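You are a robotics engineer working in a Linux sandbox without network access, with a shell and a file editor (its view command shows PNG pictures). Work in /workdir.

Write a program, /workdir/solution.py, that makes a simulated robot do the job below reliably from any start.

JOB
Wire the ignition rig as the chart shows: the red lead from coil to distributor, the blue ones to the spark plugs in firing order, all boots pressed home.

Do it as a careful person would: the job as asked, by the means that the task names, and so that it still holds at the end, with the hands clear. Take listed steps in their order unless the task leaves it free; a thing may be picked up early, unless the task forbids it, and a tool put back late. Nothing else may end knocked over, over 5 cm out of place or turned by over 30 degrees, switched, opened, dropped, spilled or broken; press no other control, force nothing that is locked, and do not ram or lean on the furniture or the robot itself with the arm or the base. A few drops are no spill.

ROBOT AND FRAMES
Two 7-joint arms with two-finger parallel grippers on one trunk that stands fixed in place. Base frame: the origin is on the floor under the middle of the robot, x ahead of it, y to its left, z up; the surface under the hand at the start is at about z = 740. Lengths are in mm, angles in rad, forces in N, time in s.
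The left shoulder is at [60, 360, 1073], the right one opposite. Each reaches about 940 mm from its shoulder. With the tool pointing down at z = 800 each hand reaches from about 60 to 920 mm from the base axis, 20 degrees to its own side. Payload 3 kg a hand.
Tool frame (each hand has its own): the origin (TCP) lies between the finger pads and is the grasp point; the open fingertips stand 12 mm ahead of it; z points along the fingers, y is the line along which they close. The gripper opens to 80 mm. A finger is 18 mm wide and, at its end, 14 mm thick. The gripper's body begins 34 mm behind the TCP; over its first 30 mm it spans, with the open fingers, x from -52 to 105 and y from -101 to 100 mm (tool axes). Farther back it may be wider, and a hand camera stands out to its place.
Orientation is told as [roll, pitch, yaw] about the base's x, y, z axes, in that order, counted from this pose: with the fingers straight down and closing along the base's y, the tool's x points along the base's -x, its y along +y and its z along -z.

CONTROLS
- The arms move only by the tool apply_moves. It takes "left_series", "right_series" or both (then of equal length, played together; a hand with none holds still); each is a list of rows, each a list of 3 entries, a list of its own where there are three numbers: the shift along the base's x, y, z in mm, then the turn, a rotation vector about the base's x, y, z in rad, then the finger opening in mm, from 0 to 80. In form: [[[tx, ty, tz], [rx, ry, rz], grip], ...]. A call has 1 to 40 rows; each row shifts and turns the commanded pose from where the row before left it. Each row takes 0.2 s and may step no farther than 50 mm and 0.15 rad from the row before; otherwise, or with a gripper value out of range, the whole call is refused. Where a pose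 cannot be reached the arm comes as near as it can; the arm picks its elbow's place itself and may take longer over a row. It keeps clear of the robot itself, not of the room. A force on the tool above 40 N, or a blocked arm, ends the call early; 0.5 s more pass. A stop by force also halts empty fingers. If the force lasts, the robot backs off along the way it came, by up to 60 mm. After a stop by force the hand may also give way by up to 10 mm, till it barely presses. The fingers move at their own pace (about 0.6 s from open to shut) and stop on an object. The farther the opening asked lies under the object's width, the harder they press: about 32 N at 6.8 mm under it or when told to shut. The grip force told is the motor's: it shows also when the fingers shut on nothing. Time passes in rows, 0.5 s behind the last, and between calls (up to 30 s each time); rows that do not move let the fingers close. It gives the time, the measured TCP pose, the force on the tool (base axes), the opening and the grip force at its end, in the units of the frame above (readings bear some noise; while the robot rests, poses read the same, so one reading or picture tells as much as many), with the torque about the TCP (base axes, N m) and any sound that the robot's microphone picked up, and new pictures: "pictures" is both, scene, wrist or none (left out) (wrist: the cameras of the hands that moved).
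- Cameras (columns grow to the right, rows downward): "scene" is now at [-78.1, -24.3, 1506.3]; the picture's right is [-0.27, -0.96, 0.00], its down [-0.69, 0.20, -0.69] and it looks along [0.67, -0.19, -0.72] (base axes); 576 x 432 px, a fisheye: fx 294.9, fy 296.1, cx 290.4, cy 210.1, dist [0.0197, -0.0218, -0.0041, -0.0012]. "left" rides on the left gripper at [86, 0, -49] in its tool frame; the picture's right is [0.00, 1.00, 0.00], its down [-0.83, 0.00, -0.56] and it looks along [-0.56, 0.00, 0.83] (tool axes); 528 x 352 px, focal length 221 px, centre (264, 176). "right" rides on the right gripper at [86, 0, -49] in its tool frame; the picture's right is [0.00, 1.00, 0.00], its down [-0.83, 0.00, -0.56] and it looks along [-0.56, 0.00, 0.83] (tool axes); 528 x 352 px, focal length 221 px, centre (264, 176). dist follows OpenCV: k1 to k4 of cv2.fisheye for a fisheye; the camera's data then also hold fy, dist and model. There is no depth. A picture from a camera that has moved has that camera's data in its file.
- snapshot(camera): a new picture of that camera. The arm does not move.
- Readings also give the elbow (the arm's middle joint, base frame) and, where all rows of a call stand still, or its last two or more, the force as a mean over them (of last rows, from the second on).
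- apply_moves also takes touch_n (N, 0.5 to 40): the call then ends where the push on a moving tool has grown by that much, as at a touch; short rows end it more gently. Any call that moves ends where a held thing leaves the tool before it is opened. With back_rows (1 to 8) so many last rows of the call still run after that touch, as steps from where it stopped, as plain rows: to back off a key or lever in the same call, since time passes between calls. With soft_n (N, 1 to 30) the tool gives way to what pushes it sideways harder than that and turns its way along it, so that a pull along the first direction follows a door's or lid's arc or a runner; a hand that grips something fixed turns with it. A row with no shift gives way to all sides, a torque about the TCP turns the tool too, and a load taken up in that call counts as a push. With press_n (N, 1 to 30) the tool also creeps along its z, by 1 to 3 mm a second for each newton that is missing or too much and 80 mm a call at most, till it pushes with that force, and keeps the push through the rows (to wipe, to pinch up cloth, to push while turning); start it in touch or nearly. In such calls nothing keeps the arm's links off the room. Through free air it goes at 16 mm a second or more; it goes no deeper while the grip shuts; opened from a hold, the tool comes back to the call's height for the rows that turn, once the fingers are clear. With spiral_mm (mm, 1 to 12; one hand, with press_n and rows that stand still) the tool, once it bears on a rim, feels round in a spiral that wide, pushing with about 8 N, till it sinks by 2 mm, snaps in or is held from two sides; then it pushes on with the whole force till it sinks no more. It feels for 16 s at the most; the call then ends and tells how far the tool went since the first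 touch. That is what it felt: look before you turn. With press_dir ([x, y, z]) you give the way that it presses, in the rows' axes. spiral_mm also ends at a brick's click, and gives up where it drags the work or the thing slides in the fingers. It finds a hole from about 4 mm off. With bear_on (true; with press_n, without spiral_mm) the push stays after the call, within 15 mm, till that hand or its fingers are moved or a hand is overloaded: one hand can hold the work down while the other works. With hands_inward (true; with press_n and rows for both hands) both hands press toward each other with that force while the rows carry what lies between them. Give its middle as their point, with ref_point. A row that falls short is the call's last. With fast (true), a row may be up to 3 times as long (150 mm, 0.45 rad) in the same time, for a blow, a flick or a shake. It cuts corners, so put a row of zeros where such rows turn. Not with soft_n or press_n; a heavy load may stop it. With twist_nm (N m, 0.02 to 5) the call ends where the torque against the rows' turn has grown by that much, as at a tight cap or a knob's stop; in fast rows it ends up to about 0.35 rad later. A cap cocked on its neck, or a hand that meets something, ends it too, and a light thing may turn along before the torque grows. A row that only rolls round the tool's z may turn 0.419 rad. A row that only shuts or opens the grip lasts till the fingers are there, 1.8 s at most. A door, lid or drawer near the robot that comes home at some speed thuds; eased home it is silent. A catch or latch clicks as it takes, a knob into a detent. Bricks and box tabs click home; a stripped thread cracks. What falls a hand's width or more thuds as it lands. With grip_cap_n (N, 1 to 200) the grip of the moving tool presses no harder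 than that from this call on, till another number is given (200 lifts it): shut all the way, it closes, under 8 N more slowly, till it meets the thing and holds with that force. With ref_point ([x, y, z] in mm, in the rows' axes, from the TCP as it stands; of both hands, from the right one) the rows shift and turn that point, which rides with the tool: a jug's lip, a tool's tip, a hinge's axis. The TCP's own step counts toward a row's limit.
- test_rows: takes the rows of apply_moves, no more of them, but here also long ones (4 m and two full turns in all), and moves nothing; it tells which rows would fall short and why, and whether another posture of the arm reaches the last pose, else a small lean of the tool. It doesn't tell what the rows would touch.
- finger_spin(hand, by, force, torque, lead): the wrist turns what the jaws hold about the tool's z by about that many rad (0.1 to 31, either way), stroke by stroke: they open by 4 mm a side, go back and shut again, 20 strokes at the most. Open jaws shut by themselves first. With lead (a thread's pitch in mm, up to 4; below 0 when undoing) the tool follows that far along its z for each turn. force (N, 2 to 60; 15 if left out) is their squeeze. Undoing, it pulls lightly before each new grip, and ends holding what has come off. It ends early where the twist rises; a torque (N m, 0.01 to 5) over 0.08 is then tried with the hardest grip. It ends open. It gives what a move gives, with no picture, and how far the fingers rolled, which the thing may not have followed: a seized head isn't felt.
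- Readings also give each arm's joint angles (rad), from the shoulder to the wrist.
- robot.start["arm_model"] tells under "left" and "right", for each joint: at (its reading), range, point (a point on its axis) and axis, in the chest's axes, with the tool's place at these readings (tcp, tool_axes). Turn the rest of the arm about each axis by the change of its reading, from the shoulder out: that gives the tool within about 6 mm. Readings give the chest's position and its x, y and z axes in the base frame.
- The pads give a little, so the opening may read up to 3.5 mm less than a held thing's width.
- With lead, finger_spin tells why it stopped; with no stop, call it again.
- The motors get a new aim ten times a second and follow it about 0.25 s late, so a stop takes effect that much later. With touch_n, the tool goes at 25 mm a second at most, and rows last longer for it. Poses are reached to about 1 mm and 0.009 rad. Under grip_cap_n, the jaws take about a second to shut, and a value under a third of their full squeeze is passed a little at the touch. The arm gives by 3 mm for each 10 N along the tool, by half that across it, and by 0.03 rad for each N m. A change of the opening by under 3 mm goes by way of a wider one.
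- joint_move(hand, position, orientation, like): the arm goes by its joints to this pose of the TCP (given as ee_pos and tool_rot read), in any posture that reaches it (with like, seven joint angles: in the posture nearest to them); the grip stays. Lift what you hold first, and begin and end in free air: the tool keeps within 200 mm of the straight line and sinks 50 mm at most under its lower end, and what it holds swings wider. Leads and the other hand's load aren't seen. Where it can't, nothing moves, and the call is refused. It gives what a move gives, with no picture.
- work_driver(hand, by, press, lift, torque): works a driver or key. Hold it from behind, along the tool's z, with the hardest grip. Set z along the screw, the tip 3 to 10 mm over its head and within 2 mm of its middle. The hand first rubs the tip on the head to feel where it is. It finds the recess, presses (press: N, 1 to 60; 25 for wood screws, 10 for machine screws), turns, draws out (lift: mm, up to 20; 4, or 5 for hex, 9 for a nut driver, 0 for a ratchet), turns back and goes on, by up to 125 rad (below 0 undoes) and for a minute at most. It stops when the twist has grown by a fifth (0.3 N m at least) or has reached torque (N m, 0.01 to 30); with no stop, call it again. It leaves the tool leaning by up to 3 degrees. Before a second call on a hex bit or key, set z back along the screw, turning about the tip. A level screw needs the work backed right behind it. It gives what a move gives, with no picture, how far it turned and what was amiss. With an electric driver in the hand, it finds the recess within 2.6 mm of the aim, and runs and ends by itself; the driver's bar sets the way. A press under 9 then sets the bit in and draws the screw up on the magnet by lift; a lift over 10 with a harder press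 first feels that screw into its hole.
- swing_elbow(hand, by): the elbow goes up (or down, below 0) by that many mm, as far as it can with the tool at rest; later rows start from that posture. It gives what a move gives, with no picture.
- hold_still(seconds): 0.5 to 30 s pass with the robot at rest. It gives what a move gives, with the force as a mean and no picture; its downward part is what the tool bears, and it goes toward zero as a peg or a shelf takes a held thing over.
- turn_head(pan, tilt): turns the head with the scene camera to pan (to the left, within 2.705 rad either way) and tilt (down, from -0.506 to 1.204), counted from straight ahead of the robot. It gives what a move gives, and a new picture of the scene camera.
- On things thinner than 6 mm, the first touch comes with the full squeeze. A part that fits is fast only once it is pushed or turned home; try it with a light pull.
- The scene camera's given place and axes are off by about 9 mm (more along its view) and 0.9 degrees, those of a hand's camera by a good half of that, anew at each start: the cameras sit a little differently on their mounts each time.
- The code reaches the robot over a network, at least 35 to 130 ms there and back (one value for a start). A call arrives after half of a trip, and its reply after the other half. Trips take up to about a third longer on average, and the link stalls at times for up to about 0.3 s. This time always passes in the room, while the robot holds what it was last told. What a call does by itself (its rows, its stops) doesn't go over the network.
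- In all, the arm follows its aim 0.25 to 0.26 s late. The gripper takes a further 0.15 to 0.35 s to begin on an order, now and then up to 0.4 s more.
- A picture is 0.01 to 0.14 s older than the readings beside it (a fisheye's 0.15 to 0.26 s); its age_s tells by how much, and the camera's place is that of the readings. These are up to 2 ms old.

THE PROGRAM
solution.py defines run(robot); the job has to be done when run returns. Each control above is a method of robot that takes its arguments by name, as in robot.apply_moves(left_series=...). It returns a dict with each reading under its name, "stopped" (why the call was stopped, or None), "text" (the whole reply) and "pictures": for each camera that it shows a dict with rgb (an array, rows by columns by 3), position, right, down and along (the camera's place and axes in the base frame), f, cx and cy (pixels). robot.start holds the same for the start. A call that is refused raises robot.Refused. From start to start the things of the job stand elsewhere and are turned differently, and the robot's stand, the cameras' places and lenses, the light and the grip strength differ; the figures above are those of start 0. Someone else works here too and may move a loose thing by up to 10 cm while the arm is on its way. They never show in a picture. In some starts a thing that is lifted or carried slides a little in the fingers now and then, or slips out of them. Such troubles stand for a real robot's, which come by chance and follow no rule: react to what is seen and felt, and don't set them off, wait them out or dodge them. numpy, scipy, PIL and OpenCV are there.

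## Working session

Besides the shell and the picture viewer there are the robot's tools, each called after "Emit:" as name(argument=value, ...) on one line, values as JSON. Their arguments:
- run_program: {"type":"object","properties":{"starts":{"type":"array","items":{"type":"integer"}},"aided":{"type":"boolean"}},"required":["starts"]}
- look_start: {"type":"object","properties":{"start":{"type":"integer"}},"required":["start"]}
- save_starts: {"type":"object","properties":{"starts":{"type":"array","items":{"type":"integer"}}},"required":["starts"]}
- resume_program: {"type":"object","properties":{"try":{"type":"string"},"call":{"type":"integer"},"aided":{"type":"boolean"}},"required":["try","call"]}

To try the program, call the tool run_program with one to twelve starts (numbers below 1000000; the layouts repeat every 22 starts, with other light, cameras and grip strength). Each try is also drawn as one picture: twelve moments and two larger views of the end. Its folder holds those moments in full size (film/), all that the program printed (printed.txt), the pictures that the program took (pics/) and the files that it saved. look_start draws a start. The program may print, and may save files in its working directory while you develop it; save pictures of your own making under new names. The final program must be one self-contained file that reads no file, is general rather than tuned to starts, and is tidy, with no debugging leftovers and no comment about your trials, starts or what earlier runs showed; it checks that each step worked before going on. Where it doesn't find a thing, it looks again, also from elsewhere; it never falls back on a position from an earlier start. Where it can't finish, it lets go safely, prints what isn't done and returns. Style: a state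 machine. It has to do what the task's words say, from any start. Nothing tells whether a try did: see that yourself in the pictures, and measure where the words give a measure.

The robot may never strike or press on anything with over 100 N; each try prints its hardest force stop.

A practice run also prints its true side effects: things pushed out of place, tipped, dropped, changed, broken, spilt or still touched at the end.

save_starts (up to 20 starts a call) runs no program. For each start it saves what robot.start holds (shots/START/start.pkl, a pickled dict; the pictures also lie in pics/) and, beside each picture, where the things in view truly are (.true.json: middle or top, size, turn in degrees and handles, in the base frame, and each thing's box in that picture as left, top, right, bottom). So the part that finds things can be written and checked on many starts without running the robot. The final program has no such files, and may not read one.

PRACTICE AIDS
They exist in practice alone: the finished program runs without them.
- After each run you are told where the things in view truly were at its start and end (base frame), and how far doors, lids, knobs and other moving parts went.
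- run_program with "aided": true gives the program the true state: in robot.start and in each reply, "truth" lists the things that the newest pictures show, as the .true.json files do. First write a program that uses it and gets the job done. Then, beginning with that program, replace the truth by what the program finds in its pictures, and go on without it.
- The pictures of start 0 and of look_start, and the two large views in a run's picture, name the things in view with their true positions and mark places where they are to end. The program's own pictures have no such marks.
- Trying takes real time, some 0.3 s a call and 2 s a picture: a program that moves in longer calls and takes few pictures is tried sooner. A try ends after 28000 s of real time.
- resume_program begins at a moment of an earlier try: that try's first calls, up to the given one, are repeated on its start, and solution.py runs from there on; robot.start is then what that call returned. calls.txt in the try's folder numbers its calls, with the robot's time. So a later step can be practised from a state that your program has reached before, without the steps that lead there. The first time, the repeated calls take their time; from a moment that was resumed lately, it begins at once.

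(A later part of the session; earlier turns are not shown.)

Emit:
run_program(starts=[156,157,158,159,160,161,162,163,164,165,166,167])

```text
start 156: the program ran to its end; ended at 1106 s after 726 calls; force stops 0; side effects: none; picture: runs/065_start156/film.png
truly, at the start (base frame, mm): blue ignition lead middle [332.0, 336.0, 744.0]; black tower boot middle [419.0, 231.0, 749.0], turned -127.0 degrees; orange plug boot middle [453.0, 288.0, 748.0], turned -127.0 degrees; blue ignition lead middle [391.0, 133.0, 744.0]; black tower boot middle [524.0, 101.0, 749.0], turned -90.0 degrees; orange plug boot middle [517.0, 167.0, 748.0], turned -90.0 degrees; blue ignition lead middle [327.0, 11.0, 744.0]; black tower boot middle [459.0, -22.0, 749.0], turned -90.0 degrees; orange plug boot middle [453.0, 44.0, 748.0], turned -90.0 degrees; blue ignition lead middle [386.0, -114.0, 744.0]; black tower boot middle [518.0, -149.0, 749.0], turned -91.0 degrees; orange plug boot middle [513.0, -83.0, 748.0], turned -91.0 degrees; red ignition lead middle [446.0, -316.0, 744.0]; black tower boot middle [580.0, -308.0, 749.0], turned -72.0 degrees; black tower boot middle [560.0, -245.0, 749.0], turned -72.0 degrees; car battery middle [810.0, -450.0, 835.0], turned -96.0 degrees
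truly, at the end (base frame, mm): blue ignition lead middle [507.0, -13.0, 863.0]; black tower boot middle [629.0, -82.0, 860.0], turned 160.0 degrees; orange plug boot middle [560.0, 77.0, 785.0], turned -90.0 degrees; blue ignition lead middle [492.0, 42.0, 860.0]; black tower boot middle [584.0, -82.0, 860.0], turned 173.0 degrees; orange plug boot middle [560.0, 169.0, 785.0], turned -90.0 degrees; blue ignition lead middle [536.0, 34.0, 852.0]; black tower boot middle [629.0, -37.0, 860.0], turned 12.0 degrees; orange plug boot middle [560.0, 123.0, 785.0], turned -90.0 degrees; blue ignition lead middle [494.0, 61.0, 846.0]; black tower boot middle [584.0, -36.0, 861.0], turned 1.0 degrees; orange plug boot middle [560.0, 214.0, 785.0], turned -88.0 degrees; red ignition lead middle [497.0, -98.0, 858.0]; black tower boot middle [606.0, -60.0, 860.0], turned -180.0 degrees; black tower boot middle [567.0, -180.0, 785.0], turned -90.0 degrees
All five leads are wired and pressed home.

start 157: the program ran to its end; ended at 1325 s after 876 calls; force stops 0; side effects: none; picture: runs/065_start157/film.png
truly, at the start (base frame, mm): blue ignition lead middle [358.0, 255.0, 744.0]; black tower boot middle [494.0, 255.0, 749.0], turned -76.0 degrees; orange plug boot middle [472.0, 318.0, 748.0], turned -76.0 degrees; blue ignition lead middle [457.0, 203.0, 744.0]; black tower boot middle [585.0, 194.0, 749.0], turned -92.0 degrees; orange plug boot middle [581.0, 260.0, 748.0], turned -91.0 degrees; blue ignition lead middle [458.0, 94.0, 744.0]; black tower boot middle [590.0, 60.0, 749.0], turned -91.0 degrees; orange plug boot middle [585.0, 126.0, 748.0], turned -91.0 degrees; blue ignition lead middle [493.0, -54.0, 744.0]; black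 tower boot middle [628.0, -75.0, 749.0], turned -85.0 degrees; orange plug boot middle [615.0, -10.0, 748.0], turned -85.0 degrees; red ignition lead middle [421.0, -226.0, 744.0]; black tower boot middle [550.0, -189.0, 749.0], turned -60.0 degrees; black tower boot middle [516.0, -132.0, 749.0], turned -60.0 degrees; wiring chart middle [868.0, 186.0, 873.0], turned -92.0 degrees
truly, at the end (base frame, mm): blue ignition lead middle [593.0, 92.0, 863.0]; black tower boot middle [684.0, -32.0, 860.0], turned 179.0 degrees; orange plug boot middle [660.0, 219.0, 785.0], turned -89.0 degrees; blue ignition lead middle [608.0, 24.0, 865.0]; black tower boot middle [729.0, -32.0, 860.0], turned 175.0 degrees; orange plug boot middle [660.0, 127.0, 785.0], turned -90.0 degrees; blue ignition lead middle [632.0, 90.0, 857.0]; black tower boot middle [729.0, 13.0, 860.0], turned 32.0 degrees; orange plug boot middle [660.0, 173.0, 785.0], turned -90.0 degrees; blue ignition lead middle [593.0, 112.0, 849.0]; black tower boot middle [684.0, 13.0, 860.0], turned 5.0 degrees; orange plug boot middle [660.0, 265.0, 785.0], turned -88.0 degrees; red ignition lead middle [601.0, -47.0, 854.0]; black tower boot middle [707.0, -10.0, 860.0], turned 179.0 degrees; black tower boot middle [667.0, -130.0, 785.0], turned -91.0 degrees
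All five leads are wired and pressed home.

start 158: the program ran to its end; ended at 1254 s after 811 calls; force stops 0; side effects: none; picture: runs/065_start158/film.png
truly, at the start (base frame, mm): blue ignition lead middle [660.0, 331.0, 744.0]; black tower boot middle [758.0, 235.0, 749.0], turned -121.0 degrees; orange plug boot middle [786.0, 295.0, 748.0], turned -121.0 degrees; blue ignition lead middle [450.0, 117.0, 744.0]; black tower boot middle [563.0, 40.0, 749.0], turned -111.0 degrees; orange plug boot middle [580.0, 104.0, 748.0], turned -111.0 degrees; blue ignition lead middle [522.0, -42.0, 744.0]; black tower boot middle [659.0, -52.0, 749.0], turned -81.0 degrees; orange plug boot middle [641.0, 12.0, 748.0], turned -81.0 degrees; blue ignition lead middle [505.0, -174.0, 744.0]; black tower boot middle [640.0, -196.0, 749.0], turned -86.0 degrees; orange plug boot middle [628.0, -131.0, 748.0], turned -86.0 degrees; red ignition lead middle [541.0, -375.0, 744.0]; black tower boot middle [672.0, -350.0, 749.0], turned -65.0 degrees; black tower boot middle [644.0, -290.0, 749.0], turned -65.0 degrees; wiring chart middle [944.0, 48.0, 873.0], turned -94.0 degrees
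truly, at the end (base frame, mm): blue ignition lead middle [683.0, -10.0, 856.0]; black tower boot middle [779.0, -87.0, 861.0], turned 19.0 degrees; orange plug boot middle [710.0, 73.0, 785.0], turned -90.0 degrees; blue ignition lead middle [642.0, -8.0, 862.0]; black tower boot middle [734.0, -132.0, 860.0], turned 176.0 degrees; orange plug boot middle [710.0, 119.0, 785.0], turned -89.0 degrees; blue ignition lead middle [658.0, -62.0, 867.0]; black tower boot middle [779.0, -132.0, 860.0], turned 163.0 degrees; orange plug boot middle [710.0, 27.0, 785.0], turned -90.0 degrees; blue ignition lead middle [643.0, 12.0, 848.0]; black tower boot middle [734.0, -87.0, 861.0], turned 1.0 degrees; orange plug boot middle [710.0, 164.0, 785.0], turned -88.0 degrees; red ignition lead middle [649.0, -142.0, 859.0]; black tower boot middle [757.0, -110.0, 860.0], turned 176.0 degrees; black tower boot middle [717.0, -230.0, 785.0], turned -90.0 degrees
All five leads are wired and pressed home.

start 159: the program ran to its end; ended at 1478 s after 961 calls; force stops 0; side effects: none; picture: runs/065_start159/film.png
truly, at the start (base frame, mm): blue ignition lead middle [504.0, 182.0, 746.0]; black tower boot middle [636.0, 169.0, 749.0], turned -83.0 degrees; orange plug boot middle [630.0, 204.0, 748.0], turned -93.0 degrees; blue ignition lead middle [531.0, 120.0, 747.0]; black tower boot middle [607.0, 8.0, 749.0], turned -134.0 degrees; orange plug boot middle [629.0, 40.0, 749.0], turned -142.0 degrees; blue ignition lead middle [438.0, -88.0, 744.0]; black tower boot middle [571.0, -122.0, 749.0], turned -91.0 degrees; orange plug boot middle [565.0, -56.0, 748.0], turned -91.0 degrees; blue ignition lead middle [451.0, -245.0, 744.0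]; black tower boot middle [588.0, -251.0, 749.0], turned -79.0 degrees; orange plug boot middle [568.0, -188.0, 748.0], turned -79.0 degrees; red ignition lead middle [501.0, -395.0, 744.0]; black tower boot middle [631.0, -362.0, 749.0], turned -62.0 degrees; black tower boot middle [600.0, -304.0, 749.0], turned -62.0 degrees; wiring chart middle [904.0, -58.0, 873.0], turned -90.0 degrees
truly, at the end (base frame, mm): blue ignition lead middle [608.0, -113.0, 864.0]; black tower boot middle [729.0, -182.0, 860.0], turned 157.0 degrees; orange plug boot middle [660.0, -23.0, 785.0], turned -90.0 degrees; blue ignition lead middle [593.0, -58.0, 860.0]; black tower boot middle [684.0, -182.0, 860.0], turned 176.0 degrees; orange plug boot middle [660.0, 69.0, 785.0], turned -90.0 degrees; blue ignition lead middle [637.0, -67.0, 851.0]; black tower boot middle [730.0, -137.0, 860.0], turned 12.0 degrees; orange plug boot middle [660.0, 23.0, 785.0], turned -90.0 degrees; blue ignition lead middle [594.0, -40.0, 845.0]; black tower boot middle [684.0, -137.0, 861.0], turned -3.0 degrees; orange plug boot middle [660.0, 115.0, 785.0], turned -88.0 degrees; red ignition lead middle [599.0, -191.0, 858.0]; black tower boot middle [707.0, -160.0, 860.0], turned -179.0 degrees; black tower boot middle [667.0, -280.0, 785.0], turned -91.0 degrees
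carry: stopped (left hand): the held thing left the tool; the commanded pose is now the measured one
All five leads are wired and pressed home.

start 160: the program ran to its end; ended at 1378 s after 891 calls; force stops 0; side effects: none; picture: runs/065_start160/film.png
truly, at the start (base frame, mm): blue ignition lead middle [382.0, 252.0, 744.0]; black tower boot middle [516.0, 281.0, 749.0], turned -64.0 degrees; orange plug boot middle [480.0, 338.0, 748.0], turned -64.0 degrees; blue ignition lead middle [337.0, 132.0, 744.0]; black tower boot middle [472.0, 108.0, 749.0], turned -86.0 degrees; orange plug boot middle [461.0, 173.0, 748.0], turned -86.0 degrees; blue ignition lead middle [345.0, 37.0, 744.0]; black tower boot middle [468.0, -21.0, 749.0], turned -102.0 degrees; orange plug boot middle [475.0, 45.0, 748.0], turned -102.0 degrees; blue ignition lead middle [413.0, -191.0, 750.0]; black tower boot middle [534.0, -124.0, 751.0], turned -49.0 degrees; orange plug boot middle [476.0, -76.0, 748.0], turned -44.0 degrees; red ignition lead middle [441.0, -206.0, 746.0]; black tower boot middle [532.0, -306.0, 749.0], turned -124.0 degrees; black tower boot middle [571.0, -243.0, 749.0], turned -120.0 degrees; car battery middle [810.0, -450.0, 835.0], turned -96.0 degrees
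truly, at the end (base frame, mm): blue ignition lead middle [507.0, -12.0, 867.0]; black tower boot middle [629.0, -82.0, 860.0], turned 166.0 degrees; orange plug boot middle [560.0, 77.0, 785.0], turned -90.0 degrees; blue ignition lead middle [535.0, 36.0, 852.0]; black tower boot middle [629.0, -37.0, 860.0], turned 16.0 degrees; orange plug boot middle [560.0, 123.0, 785.0], turned -90.0 degrees; blue ignition lead middle [493.0, 61.0, 846.0]; black tower boot middle [584.0, -36.0, 861.0], turned -1.0 degrees; orange plug boot middle [560.0, 214.0, 785.0], turned -88.0 degrees; blue ignition lead middle [493.0, 42.0, 860.0]; black tower boot middle [584.0, -82.0, 860.0], turned 175.0 degrees; orange plug boot middle [560.0, 169.0, 785.0], turned -90.0 degrees; red ignition lead middle [498.0, -93.0, 860.0]; black tower boot middle [607.0, -60.0, 860.0], turned 173.0 degrees; black tower boot middle [567.0, -180.0, 785.0], turned -91.0 degrees
All five leads are wired and pressed home.

start 161: the program ran to its end; ended at 1327 s after 898 calls; force stops 0; side effects: none; picture: runs/065_start161/film.png
truly, at the start (base frame, mm): blue ignition lead middle [450.0, 146.0, 744.0]; black tower boot middle [584.0, 120.0, 749.0], turned -87.0 degrees; orange plug boot middle [574.0, 186.0, 748.0], turned -87.0 degrees; blue ignition lead middle [382.0, -37.0, 745.0]; black tower boot middle [490.0, -133.0, 756.0], turned -117.0 degrees; orange plug boot middle [520.0, -14.0, 748.0], turned -97.0 degrees; blue ignition lead middle [533.0, -83.0, 744.0]; black tower boot middle [668.0, -67.0, 749.0], turned -71.0 degrees; orange plug boot middle [644.0, -17.0, 748.0], turned -73.0 degrees; blue ignition lead middle [481.0, -247.0, 744.0];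 black tower boot middle [615.0, -220.0, 749.0], turned -67.0 degrees; orange plug boot middle [583.0, -168.0, 748.0], turned -67.0 degrees; red ignition lead middle [477.0, -375.0, 746.0]; black tower boot middle [595.0, -415.0, 750.0], turned 64.0 degrees; black tower boot middle [605.0, -380.0, 749.0], turned 95.0 degrees; wiring chart middle [909.0, -76.0, 873.0], turned -90.0 degrees
truly, at the end (base frame, mm): blue ignition lead middle [607.0, -115.0, 863.0]; black tower boot middle [729.0, -182.0, 860.0], turned 168.0 degrees; orange plug boot middle [660.0, -23.0, 785.0], turned -90.0 degrees; blue ignition lead middle [635.0, -61.0, 855.0]; black tower boot middle [729.0, -137.0, 860.0], turned 8.0 degrees; orange plug boot middle [660.0, 23.0, 785.0], turned -90.0 degrees; blue ignition lead middle [593.0, -58.0, 863.0]; black tower boot middle [684.0, -182.0, 860.0], turned 179.0 degrees; orange plug boot middle [660.0, 69.0, 785.0], turned -90.0 degrees; blue ignition lead middle [593.0, -38.0, 849.0]; black tower boot middle [684.0, -137.0, 860.0], turned -6.0 degrees; orange plug boot middle [660.0, 114.0, 785.0], turned -87.0 degrees; red ignition lead middle [600.0, -197.0, 864.0]; black tower boot middle [667.0, -279.0, 785.0], turned 88.0 degrees; black tower boot middle [707.0, -160.0, 860.0], turned -3.0 degrees
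All five leads are wired and pressed home.

start 162: the program ran to its end; ended at 1415 s after 918 calls; force stops 0; side effects: none; picture: runs/065_start162/film.png
truly, at the start (base frame, mm): blue ignition lead middle [608.0, 83.0, 744.0]; black tower boot middle [738.0, 126.0, 749.0], turned -58.0 degrees; orange plug boot middle [697.0, 178.0, 748.0], turned -58.0 degrees; blue ignition lead middle [420.0, -117.0, 744.0]; black tower boot middle [557.0, -143.0, 749.0], turned -87.0 degrees; orange plug boot middle [539.0, -54.0, 753.0], turned -76.0 degrees; blue ignition lead middle [520.0, -63.0, 746.0]; black tower boot middle [634.0, -136.0, 749.0], turned -110.0 degrees; orange plug boot middle [649.0, -81.0, 748.0], turned -111.0 degrees; blue ignition lead middle [529.0, -206.0, 744.0]; black tower boot middle [650.0, -269.0, 749.0], turned -104.0 degrees; orange plug boot middle [659.0, -204.0, 748.0], turned -104.0 degrees; red ignition lead middle [630.0, -393.0, 744.0]; black tower boot middle [728.0, -484.0, 749.0], turned -119.0 degrees; black tower boot middle [759.0, -426.0, 749.0], turned -119.0 degrees
truly, at the end (base frame, mm): blue ignition lead middle [643.0, -89.0, 846.0]; black tower boot middle [734.0, -187.0, 860.0], turned -1.0 degrees; orange plug boot middle [710.0, 65.0, 785.0], turned -88.0 degrees; blue ignition lead middle [642.0, -108.0, 858.0]; black tower boot middle [735.0, -232.0, 860.0], turned 174.0 degrees; orange plug boot middle [710.0, 19.0, 785.0], turned -90.0 degrees; blue ignition lead middle [657.0, -164.0, 864.0]; black tower boot middle [779.0, -232.0, 860.0], turned 164.0 degrees; orange plug boot middle [710.0, -73.0, 785.0], turned -90.0 degrees; blue ignition lead middle [677.0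, -109.0, 853.0]; black tower boot middle [779.0, -186.0, 861.0], turned 31.0 degrees; orange plug boot middle [710.0, -27.0, 785.0], turned -90.0 degrees; red ignition lead middle [647.0, -242.0, 857.0]; black tower boot middle [756.0, -210.0, 861.0], turned 179.0 degrees; black tower boot middle [717.0, -330.0, 785.0], turned -90.0 degrees
view left out: the left camera cannot get to [ 707. -168. 1040.]
All five leads are wired and pressed home.

start 163: the program ran to its end; ended at 1713 s after 1079 calls; force stops 0; side effects: none; picture: runs/065_start163/film.png
truly, at the start (base frame, mm): blue ignition lead middle [453.0, 279.0, 744.0]; black tower boot middle [573.0, 214.0, 749.0], turned -105.0 degrees; orange plug boot middle [583.0, 279.0, 748.0], turned -105.0 degrees; blue ignition lead middle [417.0, 107.0, 746.0]; black tower boot middle [553.0, 103.0, 749.0], turned -80.0 degrees; orange plug boot middle [534.0, 162.0, 748.0], turned -78.0 degrees; blue ignition lead middle [400.0, 65.0, 751.0]; black tower boot middle [445.0, -54.0, 750.0], turned 12.0 degrees; orange plug boot middle [476.0, -33.0, 749.0], turned 45.0 degrees; blue ignition lead middle [427.0, -123.0, 744.0]; black tower boot middle [559.0, -158.0, 749.0], turned -91.0 degrees; orange plug boot middle [553.0, -92.0, 748.0], turned -91.0 degrees; red ignition lead middle [481.0, -284.0, 744.0]; black tower boot middle [614.0, -284.0, 749.0], turned -76.0 degrees; black tower boot middle [598.0, -220.0, 749.0], turned -76.0 degrees; car battery middle [860.0, -450.0, 835.0], turned -96.0 degrees
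truly, at the end (base frame, mm): blue ignition lead middle [557.0, -15.0, 863.0]; black tower boot middle [679.0, -82.0, 860.0], turned 172.0 degrees; orange plug boot middle [610.0, 77.0, 785.0], turned -90.0 degrees; blue ignition lead middle [542.0, 41.0, 857.0]; black tower boot middle [634.0, -82.0, 860.0], turned 176.0 degrees; orange plug boot middle [610.0, 169.0, 785.0], turned -90.0 degrees; blue ignition lead middle [543.0, 60.0, 842.0]; black tower boot middle [634.0, -37.0, 860.0], turned -19.0 degrees; orange plug boot middle [610.0, 214.0, 785.0], turned -88.0 degrees; blue ignition lead middle [583.0, 36.0, 851.0]; black tower boot middle [679.0, -37.0, 860.0], turned 24.0 degrees; orange plug boot middle [609.0, 123.0, 785.0], turned -90.0 degrees; red ignition lead middle [550.0, -91.0, 857.0]; black tower boot middle [657.0, -60.0, 860.0], turned 179.0 degrees; black tower boot middle [617.0, -179.0, 785.0], turned -92.0 degrees
seat: the boot does not go home on the near left
All five leads are wired and pressed home.

start 164: the program ran to its end; ended at 1341 s after 884 calls; force stops 0; side effects: none; picture: runs/065_start164/film.png
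truly, at the start (base frame, mm): blue ignition lead middle [396.0, 221.0, 744.0]; black tower boot middle [528.0, 184.0, 749.0], turned -92.0 degrees; orange plug boot middle [523.0, 250.0, 748.0], turned -92.0 degrees; blue ignition lead middle [335.0, 59.0, 744.0]; black tower boot middle [471.0, 70.0, 749.0], turned -72.0 degrees; orange plug boot middle [444.0, 130.0, 748.0], turned -72.0 degrees; blue ignition lead middle [342.0, -40.0, 744.0]; black tower boot middle [474.0, -76.0, 749.0], turned -92.0 degrees; orange plug boot middle [469.0, -9.0, 748.0], turned -92.0 degrees; blue ignition lead middle [394.0, -139.0, 744.0]; black tower boot middle [517.0, -186.0, 749.0], turned -96.0 degrees; orange plug boot middle [525.0, -138.0, 748.0], turned -102.0 degrees; red ignition lead middle [381.0, -307.0, 746.0]; black tower boot middle [501.0, -333.0, 750.0], turned 67.0 degrees; black tower boot middle [511.0, -306.0, 749.0], turned 98.0 degrees; wiring chart middle [782.0, 8.0, 873.0], turned -88.0 degrees
truly, at the end (base frame, mm): blue ignition lead middle [506.0, -62.0, 864.0]; black tower boot middle [629.0, -132.0, 861.0], turned 169.0 degrees; orange plug boot middle [560.0, 27.0, 785.0], turned -90.0 degrees; blue ignition lead middle [494.0, -8.0, 863.0]; black tower boot middle [584.0, -132.0, 860.0], turned 174.0 degrees; orange plug boot middle [560.0, 119.0, 785.0], turned -90.0 degrees; blue ignition lead middle [494.0, 11.0, 849.0]; black tower boot middle [584.0, -87.0, 861.0], turned -7.0 degrees; orange plug boot middle [560.0, 164.0, 785.0], turned -88.0 degrees; blue ignition lead middle [536.0, -15.0, 855.0]; black tower boot middle [629.0, -87.0, 860.0], turned 12.0 degrees; orange plug boot middle [560.0, 73.0, 785.0], turned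 -90.0 degrees; red ignition lead middle [498.0, -145.0, 860.0]; black tower boot middle [607.0, -110.0, 860.0], turned 179.0 degrees; black tower boot middle [567.0, -230.0, 785.0], turned -90.0 degrees
carry: stopped in row 4 (right hand): the arm was blocked (arm near the robot's body); the commanded pose is now the measured one
All five leads are wired and pressed home.

start 165: the program ran to its end; ended at 1494 s after 987 calls; force stops 0; side effects: none; picture: runs/065_start165/film.png
truly, at the start (base frame, mm): blue ignition lead middle [353.0, 309.0, 744.0]; black tower boot middle [489.0, 292.0, 749.0], turned -84.0 degrees; orange plug boot middle [475.0, 357.0, 748.0], turned -84.0 degrees; blue ignition lead middle [478.0, 129.0, 747.0]; black tower boot middle [622.0, 94.0, 750.0], turned -90.0 degrees; orange plug boot middle [582.0, 222.0, 748.0], turned -66.0 degrees; blue ignition lead middle [405.0, 65.0, 747.0]; black tower boot middle [535.0, 25.0, 749.0], turned -96.0 degrees; orange plug boot middle [532.0, 74.0, 748.0], turned -98.0 degrees; blue ignition lead middle [443.0, -79.0, 744.0]; black tower boot middle [579.0, -94.0, 749.0], turned -82.0 degrees; orange plug boot middle [563.0, -29.0, 748.0], turned -83.0 degrees; red ignition lead middle [499.0, -234.0, 744.0]; black tower boot middle [628.0, -199.0, 749.0], turned -60.0 degrees; black tower boot middle [596.0, -141.0, 749.0], turned -60.0 degrees
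truly, at the end (base frame, mm): blue ignition lead middle [585.0, 83.0, 850.0]; black tower boot middle [679.0, 13.0, 860.0], turned 9.0 degrees; orange plug boot middle [610.0, 173.0, 785.0], turned -90.0 degrees; blue ignition lead middle [543.0, 91.0, 859.0]; black tower boot middle [634.0, -32.0, 860.0], turned 177.0 degrees; orange plug boot middle [610.0, 219.0, 785.0], turned -90.0 degrees; blue ignition lead middle [558.0, 35.0, 861.0]; black tower boot middle [679.0, -32.0, 860.0], turned 160.0 degrees; orange plug boot middle [610.0, 127.0, 785.0], turned -90.0 degrees; blue ignition lead middle [543.0, 111.0, 844.0]; black tower boot middle [634.0, 13.0, 861.0], turned -2.0 degrees; orange plug boot middle [610.0, 264.0, 785.0], turned -88.0 degrees; red ignition lead middle [548.0, -44.0, 858.0]; black tower boot middle [656.0, -11.0, 861.0], turned 177.0 degrees; black tower boot middle [617.0, -130.0, 785.0], turned -90.0 degrees
All five leads are wired and pressed home.

start 166: the program ran to its end; ended at 1263 s after 839 calls; force stops 0; side effects: none; picture: runs/065_start166/film.png
truly, at the start (base frame, mm): blue ignition lead middle [559.0, 184.0, 744.0]; black tower boot middle [691.0, 223.0, 749.0], turned -61.0 degrees; orange plug boot middle [650.0, 276.0, 748.0], turned -60.0 degrees; blue ignition lead middle [466.0, 135.0, 747.0]; black tower boot middle [563.0, 35.0, 749.0], turned -123.0 degrees; orange plug boot middle [589.0, 100.0, 750.0], turned -121.0 degrees; blue ignition lead middle [523.0, 30.0, 746.0]; black tower boot middle [654.0, -16.0, 749.0], turned -91.0 degrees; orange plug boot middle [648.0, 50.0, 748.0], turned -93.0 degrees; blue ignition lead middle [489.0, -130.0, 744.0]; black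 tower boot middle [624.0, -156.0, 749.0], turned -87.0 degrees; orange plug boot middle [613.0, -90.0, 748.0], turned -87.0 degrees; red ignition lead middle [521.0, -317.0, 744.0]; black tower boot middle [655.0, -315.0, 749.0], turned -75.0 degrees; black tower boot middle [638.0, -251.0, 749.0], turned -75.0 degrees
truly, at the end (base frame, mm): blue ignition lead middle [609.0, -63.0, 864.0]; black tower boot middle [729.0, -132.0, 860.0], turned 159.0 degrees; orange plug boot middle [660.0, 27.0, 785.0], turned -90.0 degrees; blue ignition lead middle [594.0, -6.0, 865.0]; black tower boot middle [684.0, -132.0, 860.0], turned 179.0 degrees; orange plug boot middle [660.0, 119.0, 785.0], turned -90.0 degrees; blue ignition lead middle [637.0, -8.0, 855.0]; black tower boot middle [729.0, -87.0, 860.0], turned 16.0 degrees; orange plug boot middle [660.0, 73.0, 785.0], turned -90.0 degrees; blue ignition lead middle [591.0, 15.0, 851.0]; black tower boot middle [684.0, -86.0, 861.0], turned -3.0 degrees; orange plug boot middle [660.0, 165.0, 785.0], turned -88.0 degrees; red ignition lead middle [599.0, -144.0, 861.0]; black tower boot middle [707.0, -110.0, 860.0], turned 178.0 degrees; black tower boot middle [667.0, -230.0, 785.0], turned -91.0 degrees
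All five leads are wired and pressed home.

start 167: the program ran to its end; ended at 1253 s after 816 calls; force stops 0; side effects: none; picture: runs/065_start167/film.png
truly, at the start (base frame, mm): blue ignition lead middle [348.0, 134.0, 744.0]; black tower boot middle [482.0, 162.0, 749.0], turned -64.0 degrees; orange plug boot middle [447.0, 219.0, 748.0], turned -64.0 degrees; blue ignition lead middle [325.0, 3.0, 744.0]; black tower boot middle [451.0, 57.0, 749.0], turned -53.0 degrees; orange plug boot middle [406.0, 105.0, 748.0], turned -53.0 degrees; blue ignition lead middle [405.0, 41.0, 752.0]; black tower boot middle [517.0, -11.0, 749.0], turned -115.0 degrees; orange plug boot middle [539.0, 51.0, 748.0], turned -113.0 degrees; blue ignition lead middle [360.0, -159.0, 744.0]; black tower boot middle [496.0, -165.0, 749.0], turned -79.0 degrees; orange plug boot middle [477.0, -102.0, 748.0], turned -79.0 degrees; red ignition lead middle [347.0, -319.0, 744.0]; black tower boot middle [480.0, -312.0, 749.0], turned -73.0 degrees; black tower boot middle [461.0, -249.0, 749.0], turned -73.0 degrees; wiring chart middle [809.0, 6.0, 873.0], turned -94.0 degrees
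truly, at the end (base frame, mm): blue ignition lead middle [507.0, -64.0, 863.0]; black tower boot middle [629.0, -132.0, 860.0], turned 171.0 degrees; orange plug boot middle [560.0, 27.0, 785.0], turned -90.0 degrees; blue ignition lead middle [491.0, -4.0, 858.0]; black tower boot middle [584.0, -132.0, 860.0], turned 178.0 degrees; orange plug boot middle [560.0, 119.0, 785.0], turned -90.0 degrees; blue ignition lead middle [560.0, -37.0, 860.0]; black tower boot middle [630.0, -87.0, 860.0], turned 11.0 degrees; orange plug boot middle [560.0, 73.0, 785.0], turned -90.0 degrees; blue ignition lead middle [488.0, 18.0, 843.0]; black tower boot middle [584.0, -87.0, 860.0], turned -4.0 degrees; orange plug boot middle [560.0, 165.0, 785.0], turned -89.0 degrees; red ignition lead middle [499.0, -142.0, 857.0]; black tower boot middle [607.0, -110.0, 860.0], turned 180.0 degrees; black tower boot middle [567.0, -230.0, 785.0], turned -90.0 degrees
All five leads are wired and pressed home.
```

```bash
cd /workdir; md5sum solution.py; wc -l solution.py; ls runs | tail -15; cat runs/065_start164/printed.txt
```

```text
c0175d6090e2f090e8ce85a90983bebb  solution.py
1663 solution.py
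062_start149
063_start144
064_start149
065_start156
065_start157
065_start158
065_start159
065_start160
065_start161
065_start162
065_start163
065_start164
065_start165
065_start166
065_start167
carry: stopped in row 4 (right hand): the arm was blocked (arm near the robot's body); the commanded pose is now the measured one
All five leads are wired and pressed home.
```

View /workdir/runs/065_start164/film.png

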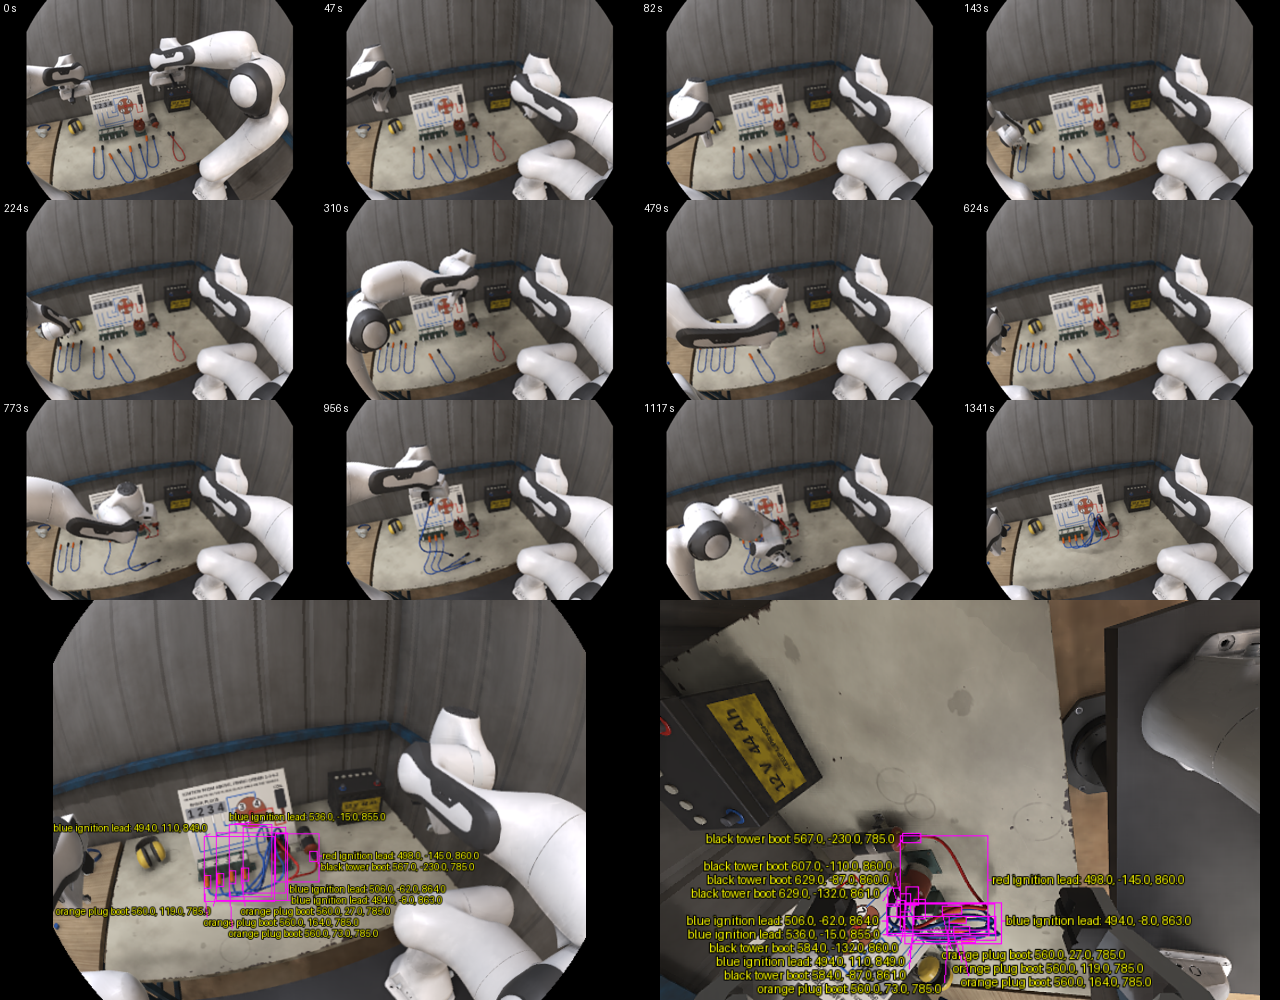

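```bash
cd /workdir; grep -n -i "blocked\|refus\|joint_move" runs/065_start164/calls.txt | head -40; head -12 runs/065_start164/calls.txt | cut -c1-300; ls src; grep -n "def place" -A70 src/*.py | head -130
```

```text
1:1 1.9 s joint_move
2:2 3.9 s joint_move
3:3 5.8 s joint_move
4:4 7.9 s joint_move
5:5 9.7 s joint_move
6:6 12.3 s joint_move
8:8 15.3 s joint_move
10:10 17.8 s joint_move
11:11 20.1 s joint_move
12:12 23.2 s joint_move
14:14 24.7 s joint_move
16:16 27.3 s joint_move
17:17 29.1 s joint_move
18:18 31.2 s joint_move
19:19 33.2 s joint_move
21:21 34.7 s joint_move
23:23 36.2 s joint_move
25:25 38.1 s joint_move
27:27 40.6 s joint_move
29:29 42.3 s joint_move
31:31 44.7 s joint_move
33:33 46.7 s joint_move
34:34 48.7 s joint_move
35:35 50.5 s joint_move
36:36 53.1 s joint_move
38:38 54.5 s joint_move
40:40 56.0 s joint_move
42:42 58.5 s joint_move
44:44 61.0 s joint_move
46:46 63.3 s joint_move
48:48 65.6 s joint_move
50:50 68.0 s joint_move
51:51 71.0 s joint_move
52:52 73.0 s joint_move
54:54 76.1 s joint_move
56:56 78.6 s joint_move
58:58 81.5 s joint_move
60:60 83.7 s joint_move
62:62 85.8 s joint_move
64:64 87.3 s joint_move
1 1.9 s joint_move
2 3.9 s joint_move
3 5.8 s joint_move
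4 7.9 s joint_move
5 9.7 s joint_move
6 12.3 s joint_move
7 12.3 s snapshot
8 15.3 s joint_move
9 15.4 s snapshot
10 17.8 s joint_move
11 20.1 s joint_move
12 23.2 s joint_move
10_head.py
20_kin.py
30_things.py
40_view.py
45_scene.py
50_arm.py
60_errands.py
70_job.py
src/50_arm.py:122:    def place(self, pose, like=None, halvings=0):
src/50_arm.py-123-        """Goes to a pose by the joints. Where that is refused, it takes shorter steps and at last a straight line."""
src/50_arm.py-124-        before = self.tug
src/50_arm.py-125-        try:
src/50_arm.py-126-            reply = self.link.call("joint_move", hand=self.name, position=pose.p.tolist(),
src/50_arm.py-127-                                   orientation=Rotation.from_matrix(pose.R @ self.FLIP).as_euler("xyz").tolist(),
src/50_arm.py-128-                                   like=(self.q if like is None else like).tolist())
src/50_arm.py-129-        except Refusal:
src/50_arm.py-130-            if halvings:
src/50_arm.py-131-                halfway = (self.q + like) / 2
src/50_arm.py-132-                self.place(self.joints.pose(halfway), halfway, halvings - 1)
src/50_arm.py-133-                self.place(pose, like, halvings - 1)
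src/50_arm.py-134-                return
src/50_arm.py-135-            if np.greater(self.pose.gap(pose), (60, 0.5)).any():
src/50_arm.py-136-                raise
src/50_arm.py-137-            reply = self.shift(pose.p - self.pose.p, 6, rotvec(pose.R @ self.pose.R.T))
src/50_arm.py-138-            if not reply["stopped"] and self.pose.gap(pose)[0] > 6:
src/50_arm.py-139-                raise
src/50_arm.py-140-        if reply["stopped"] or self.tug > max(before + 1, 6):
src/50_arm.py-141-            raise Snag(reply["stopped"] or "the %s hand is caught on something" % self.name)
src/50_arm.py-142-
src/50_arm.py-143-    def follow(self, route, obstacles, stride=700):
src/50_arm.py-144-        """Goes through planned postures, leaving out those that an even joint move passes closely enough."""
src/50_arm.py-145-        route = np.vstack([self.q, route])
src/50_arm.py-146-        poses = [self.joints.pose(q) for q in route]
src/50_arm.py-147-        allowed = np.clip([obstacles.hand_gap(pose, self.width) / 2 for pose in poses], 4, 25)
src/50_arm.py-148-        i = 0
src/50_arm.py-149-        while i < len(route) - 1:
src/50_arm.py-150-            j = i + 1
src/50_arm.py-151-            while (j < len(route) - 1 and norm(poses[j + 1].p - poses[i].p) < stride
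src/50_arm.py-152-                   and self.passes(route[i:j + 2], allowed[i:j + 2])):
src/50_arm.py-153-                j += 1
src/50_arm.py-154-            self.place(poses[j], route[j], halvings=4)
src/50_arm.py-155-            i = j
src/50_arm.py-156-
src/50_arm.py-157-    def retrace(self, route, obstacles):
src/50_arm.py-158-        """Goes back to the beginning of a route that it has followed part of the way."""
src/50_arm.py-159-        nearest = norm(route - self.q).argmin()
src/50_arm.py-160-        self.follow(route[max(nearest - 1, 0)::-1], obstacles)
src/50_arm.py-161-
src/50_arm.py-162-    def passes(self, route, allowed):
src/50_arm.py-163-        even = self.marks(np.linspace(route[0], route[-1], 12 * len(route)))
src/50_arm.py-164-        return (norm(even[:, None] - self.marks(route)).max(2).min(0) < allowed).all()
src/50_arm.py-165-
src/50_arm.py-166-    def bowed_way(self, goal, sizes, obstacles):
src/50_arm.py-167-        """The stops on the shortest free one of many joint paths, bowed by these amounts; none where none is free."""
src/50_arm.py-168-        start, count = self.q, len(sizes)
src/50_arm.py-169-        stops = int(np.abs(goal - start).max() / 1.2) + 1
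src/50_arm.py-170-        share = np.linspace(0, 1, 8 * stops + 1)[:, None]
src/50_arm.py-171-        bows = self.random.normal(size=(count, 1, 7)) * sizes[:, None, None]
src/50_arm.py-172-        paths = start + share * (goal - start) + 4 * share * (1 - share) * bows
src/50_arm.py-173-        p, R, links = self.joints.forward(paths.reshape(-1, 7))
src/50_arm.py-174-        points = np.concatenate([links, p[:, None] + HAND_BALLS[:, :3] @ R.transpose(0, 2, 1)], 1)
src/50_arm.py-175-        radii = np.r_[[LINK_RADIUS] * links.shape[1], HAND_BALLS[:, 3]]
src/50_arm.py-176-        room = (np.minimum(obstacles.gap(points), points[..., 2] - CLEAR + 100) - radii).min(1).reshape(count, -1)
src/50_arm.py-177-        free = (room.min(1) > min(room[0, 0], room[0, -1], 35) - 10) & (self.joints.leeway(paths[:, 1:]).min((1, 2)) > 0)
src/50_arm.py-178-        length = norm(np.diff(p.reshape(count, -1, 3), axis=1)).sum(1) + 200 * norm(bows[:, 0])
src/50_arm.py-179-        stride = 4 if sizes.any() else 8
src/50_arm.py-180-        return list(paths[np.where(free, length, np.inf).argmin(), stride::stride]) if free.any() else []
src/50_arm.py-181-
src/50_arm.py-182-    def swing_to(self, goal, obstacles):
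src/50_arm.py-183-        """Changes posture high over the table: evenly or, where that way is blocked or refused, along a bow."""
src/50_arm.py-184-        if np.abs(goal - self.q).max() < 0.06:
src/50_arm.py-185-            return
src/50_arm.py-186-        for sizes in (np.zeros(1), np.linspace(0, 0.8, 600), np.linspace(0.4, 0.8, 600)):
src/50_arm.py-187-            way = self.bowed_way(goal, sizes, obstacles)
src/50_arm.py-188-            with suppress(Refusal):
src/50_arm.py-189-                for q in way:
src/50_arm.py-190-                    self.place(self.joints.pose(q), q)
src/50_arm.py-191-                if way:
src/50_arm.py-192-                    return
```

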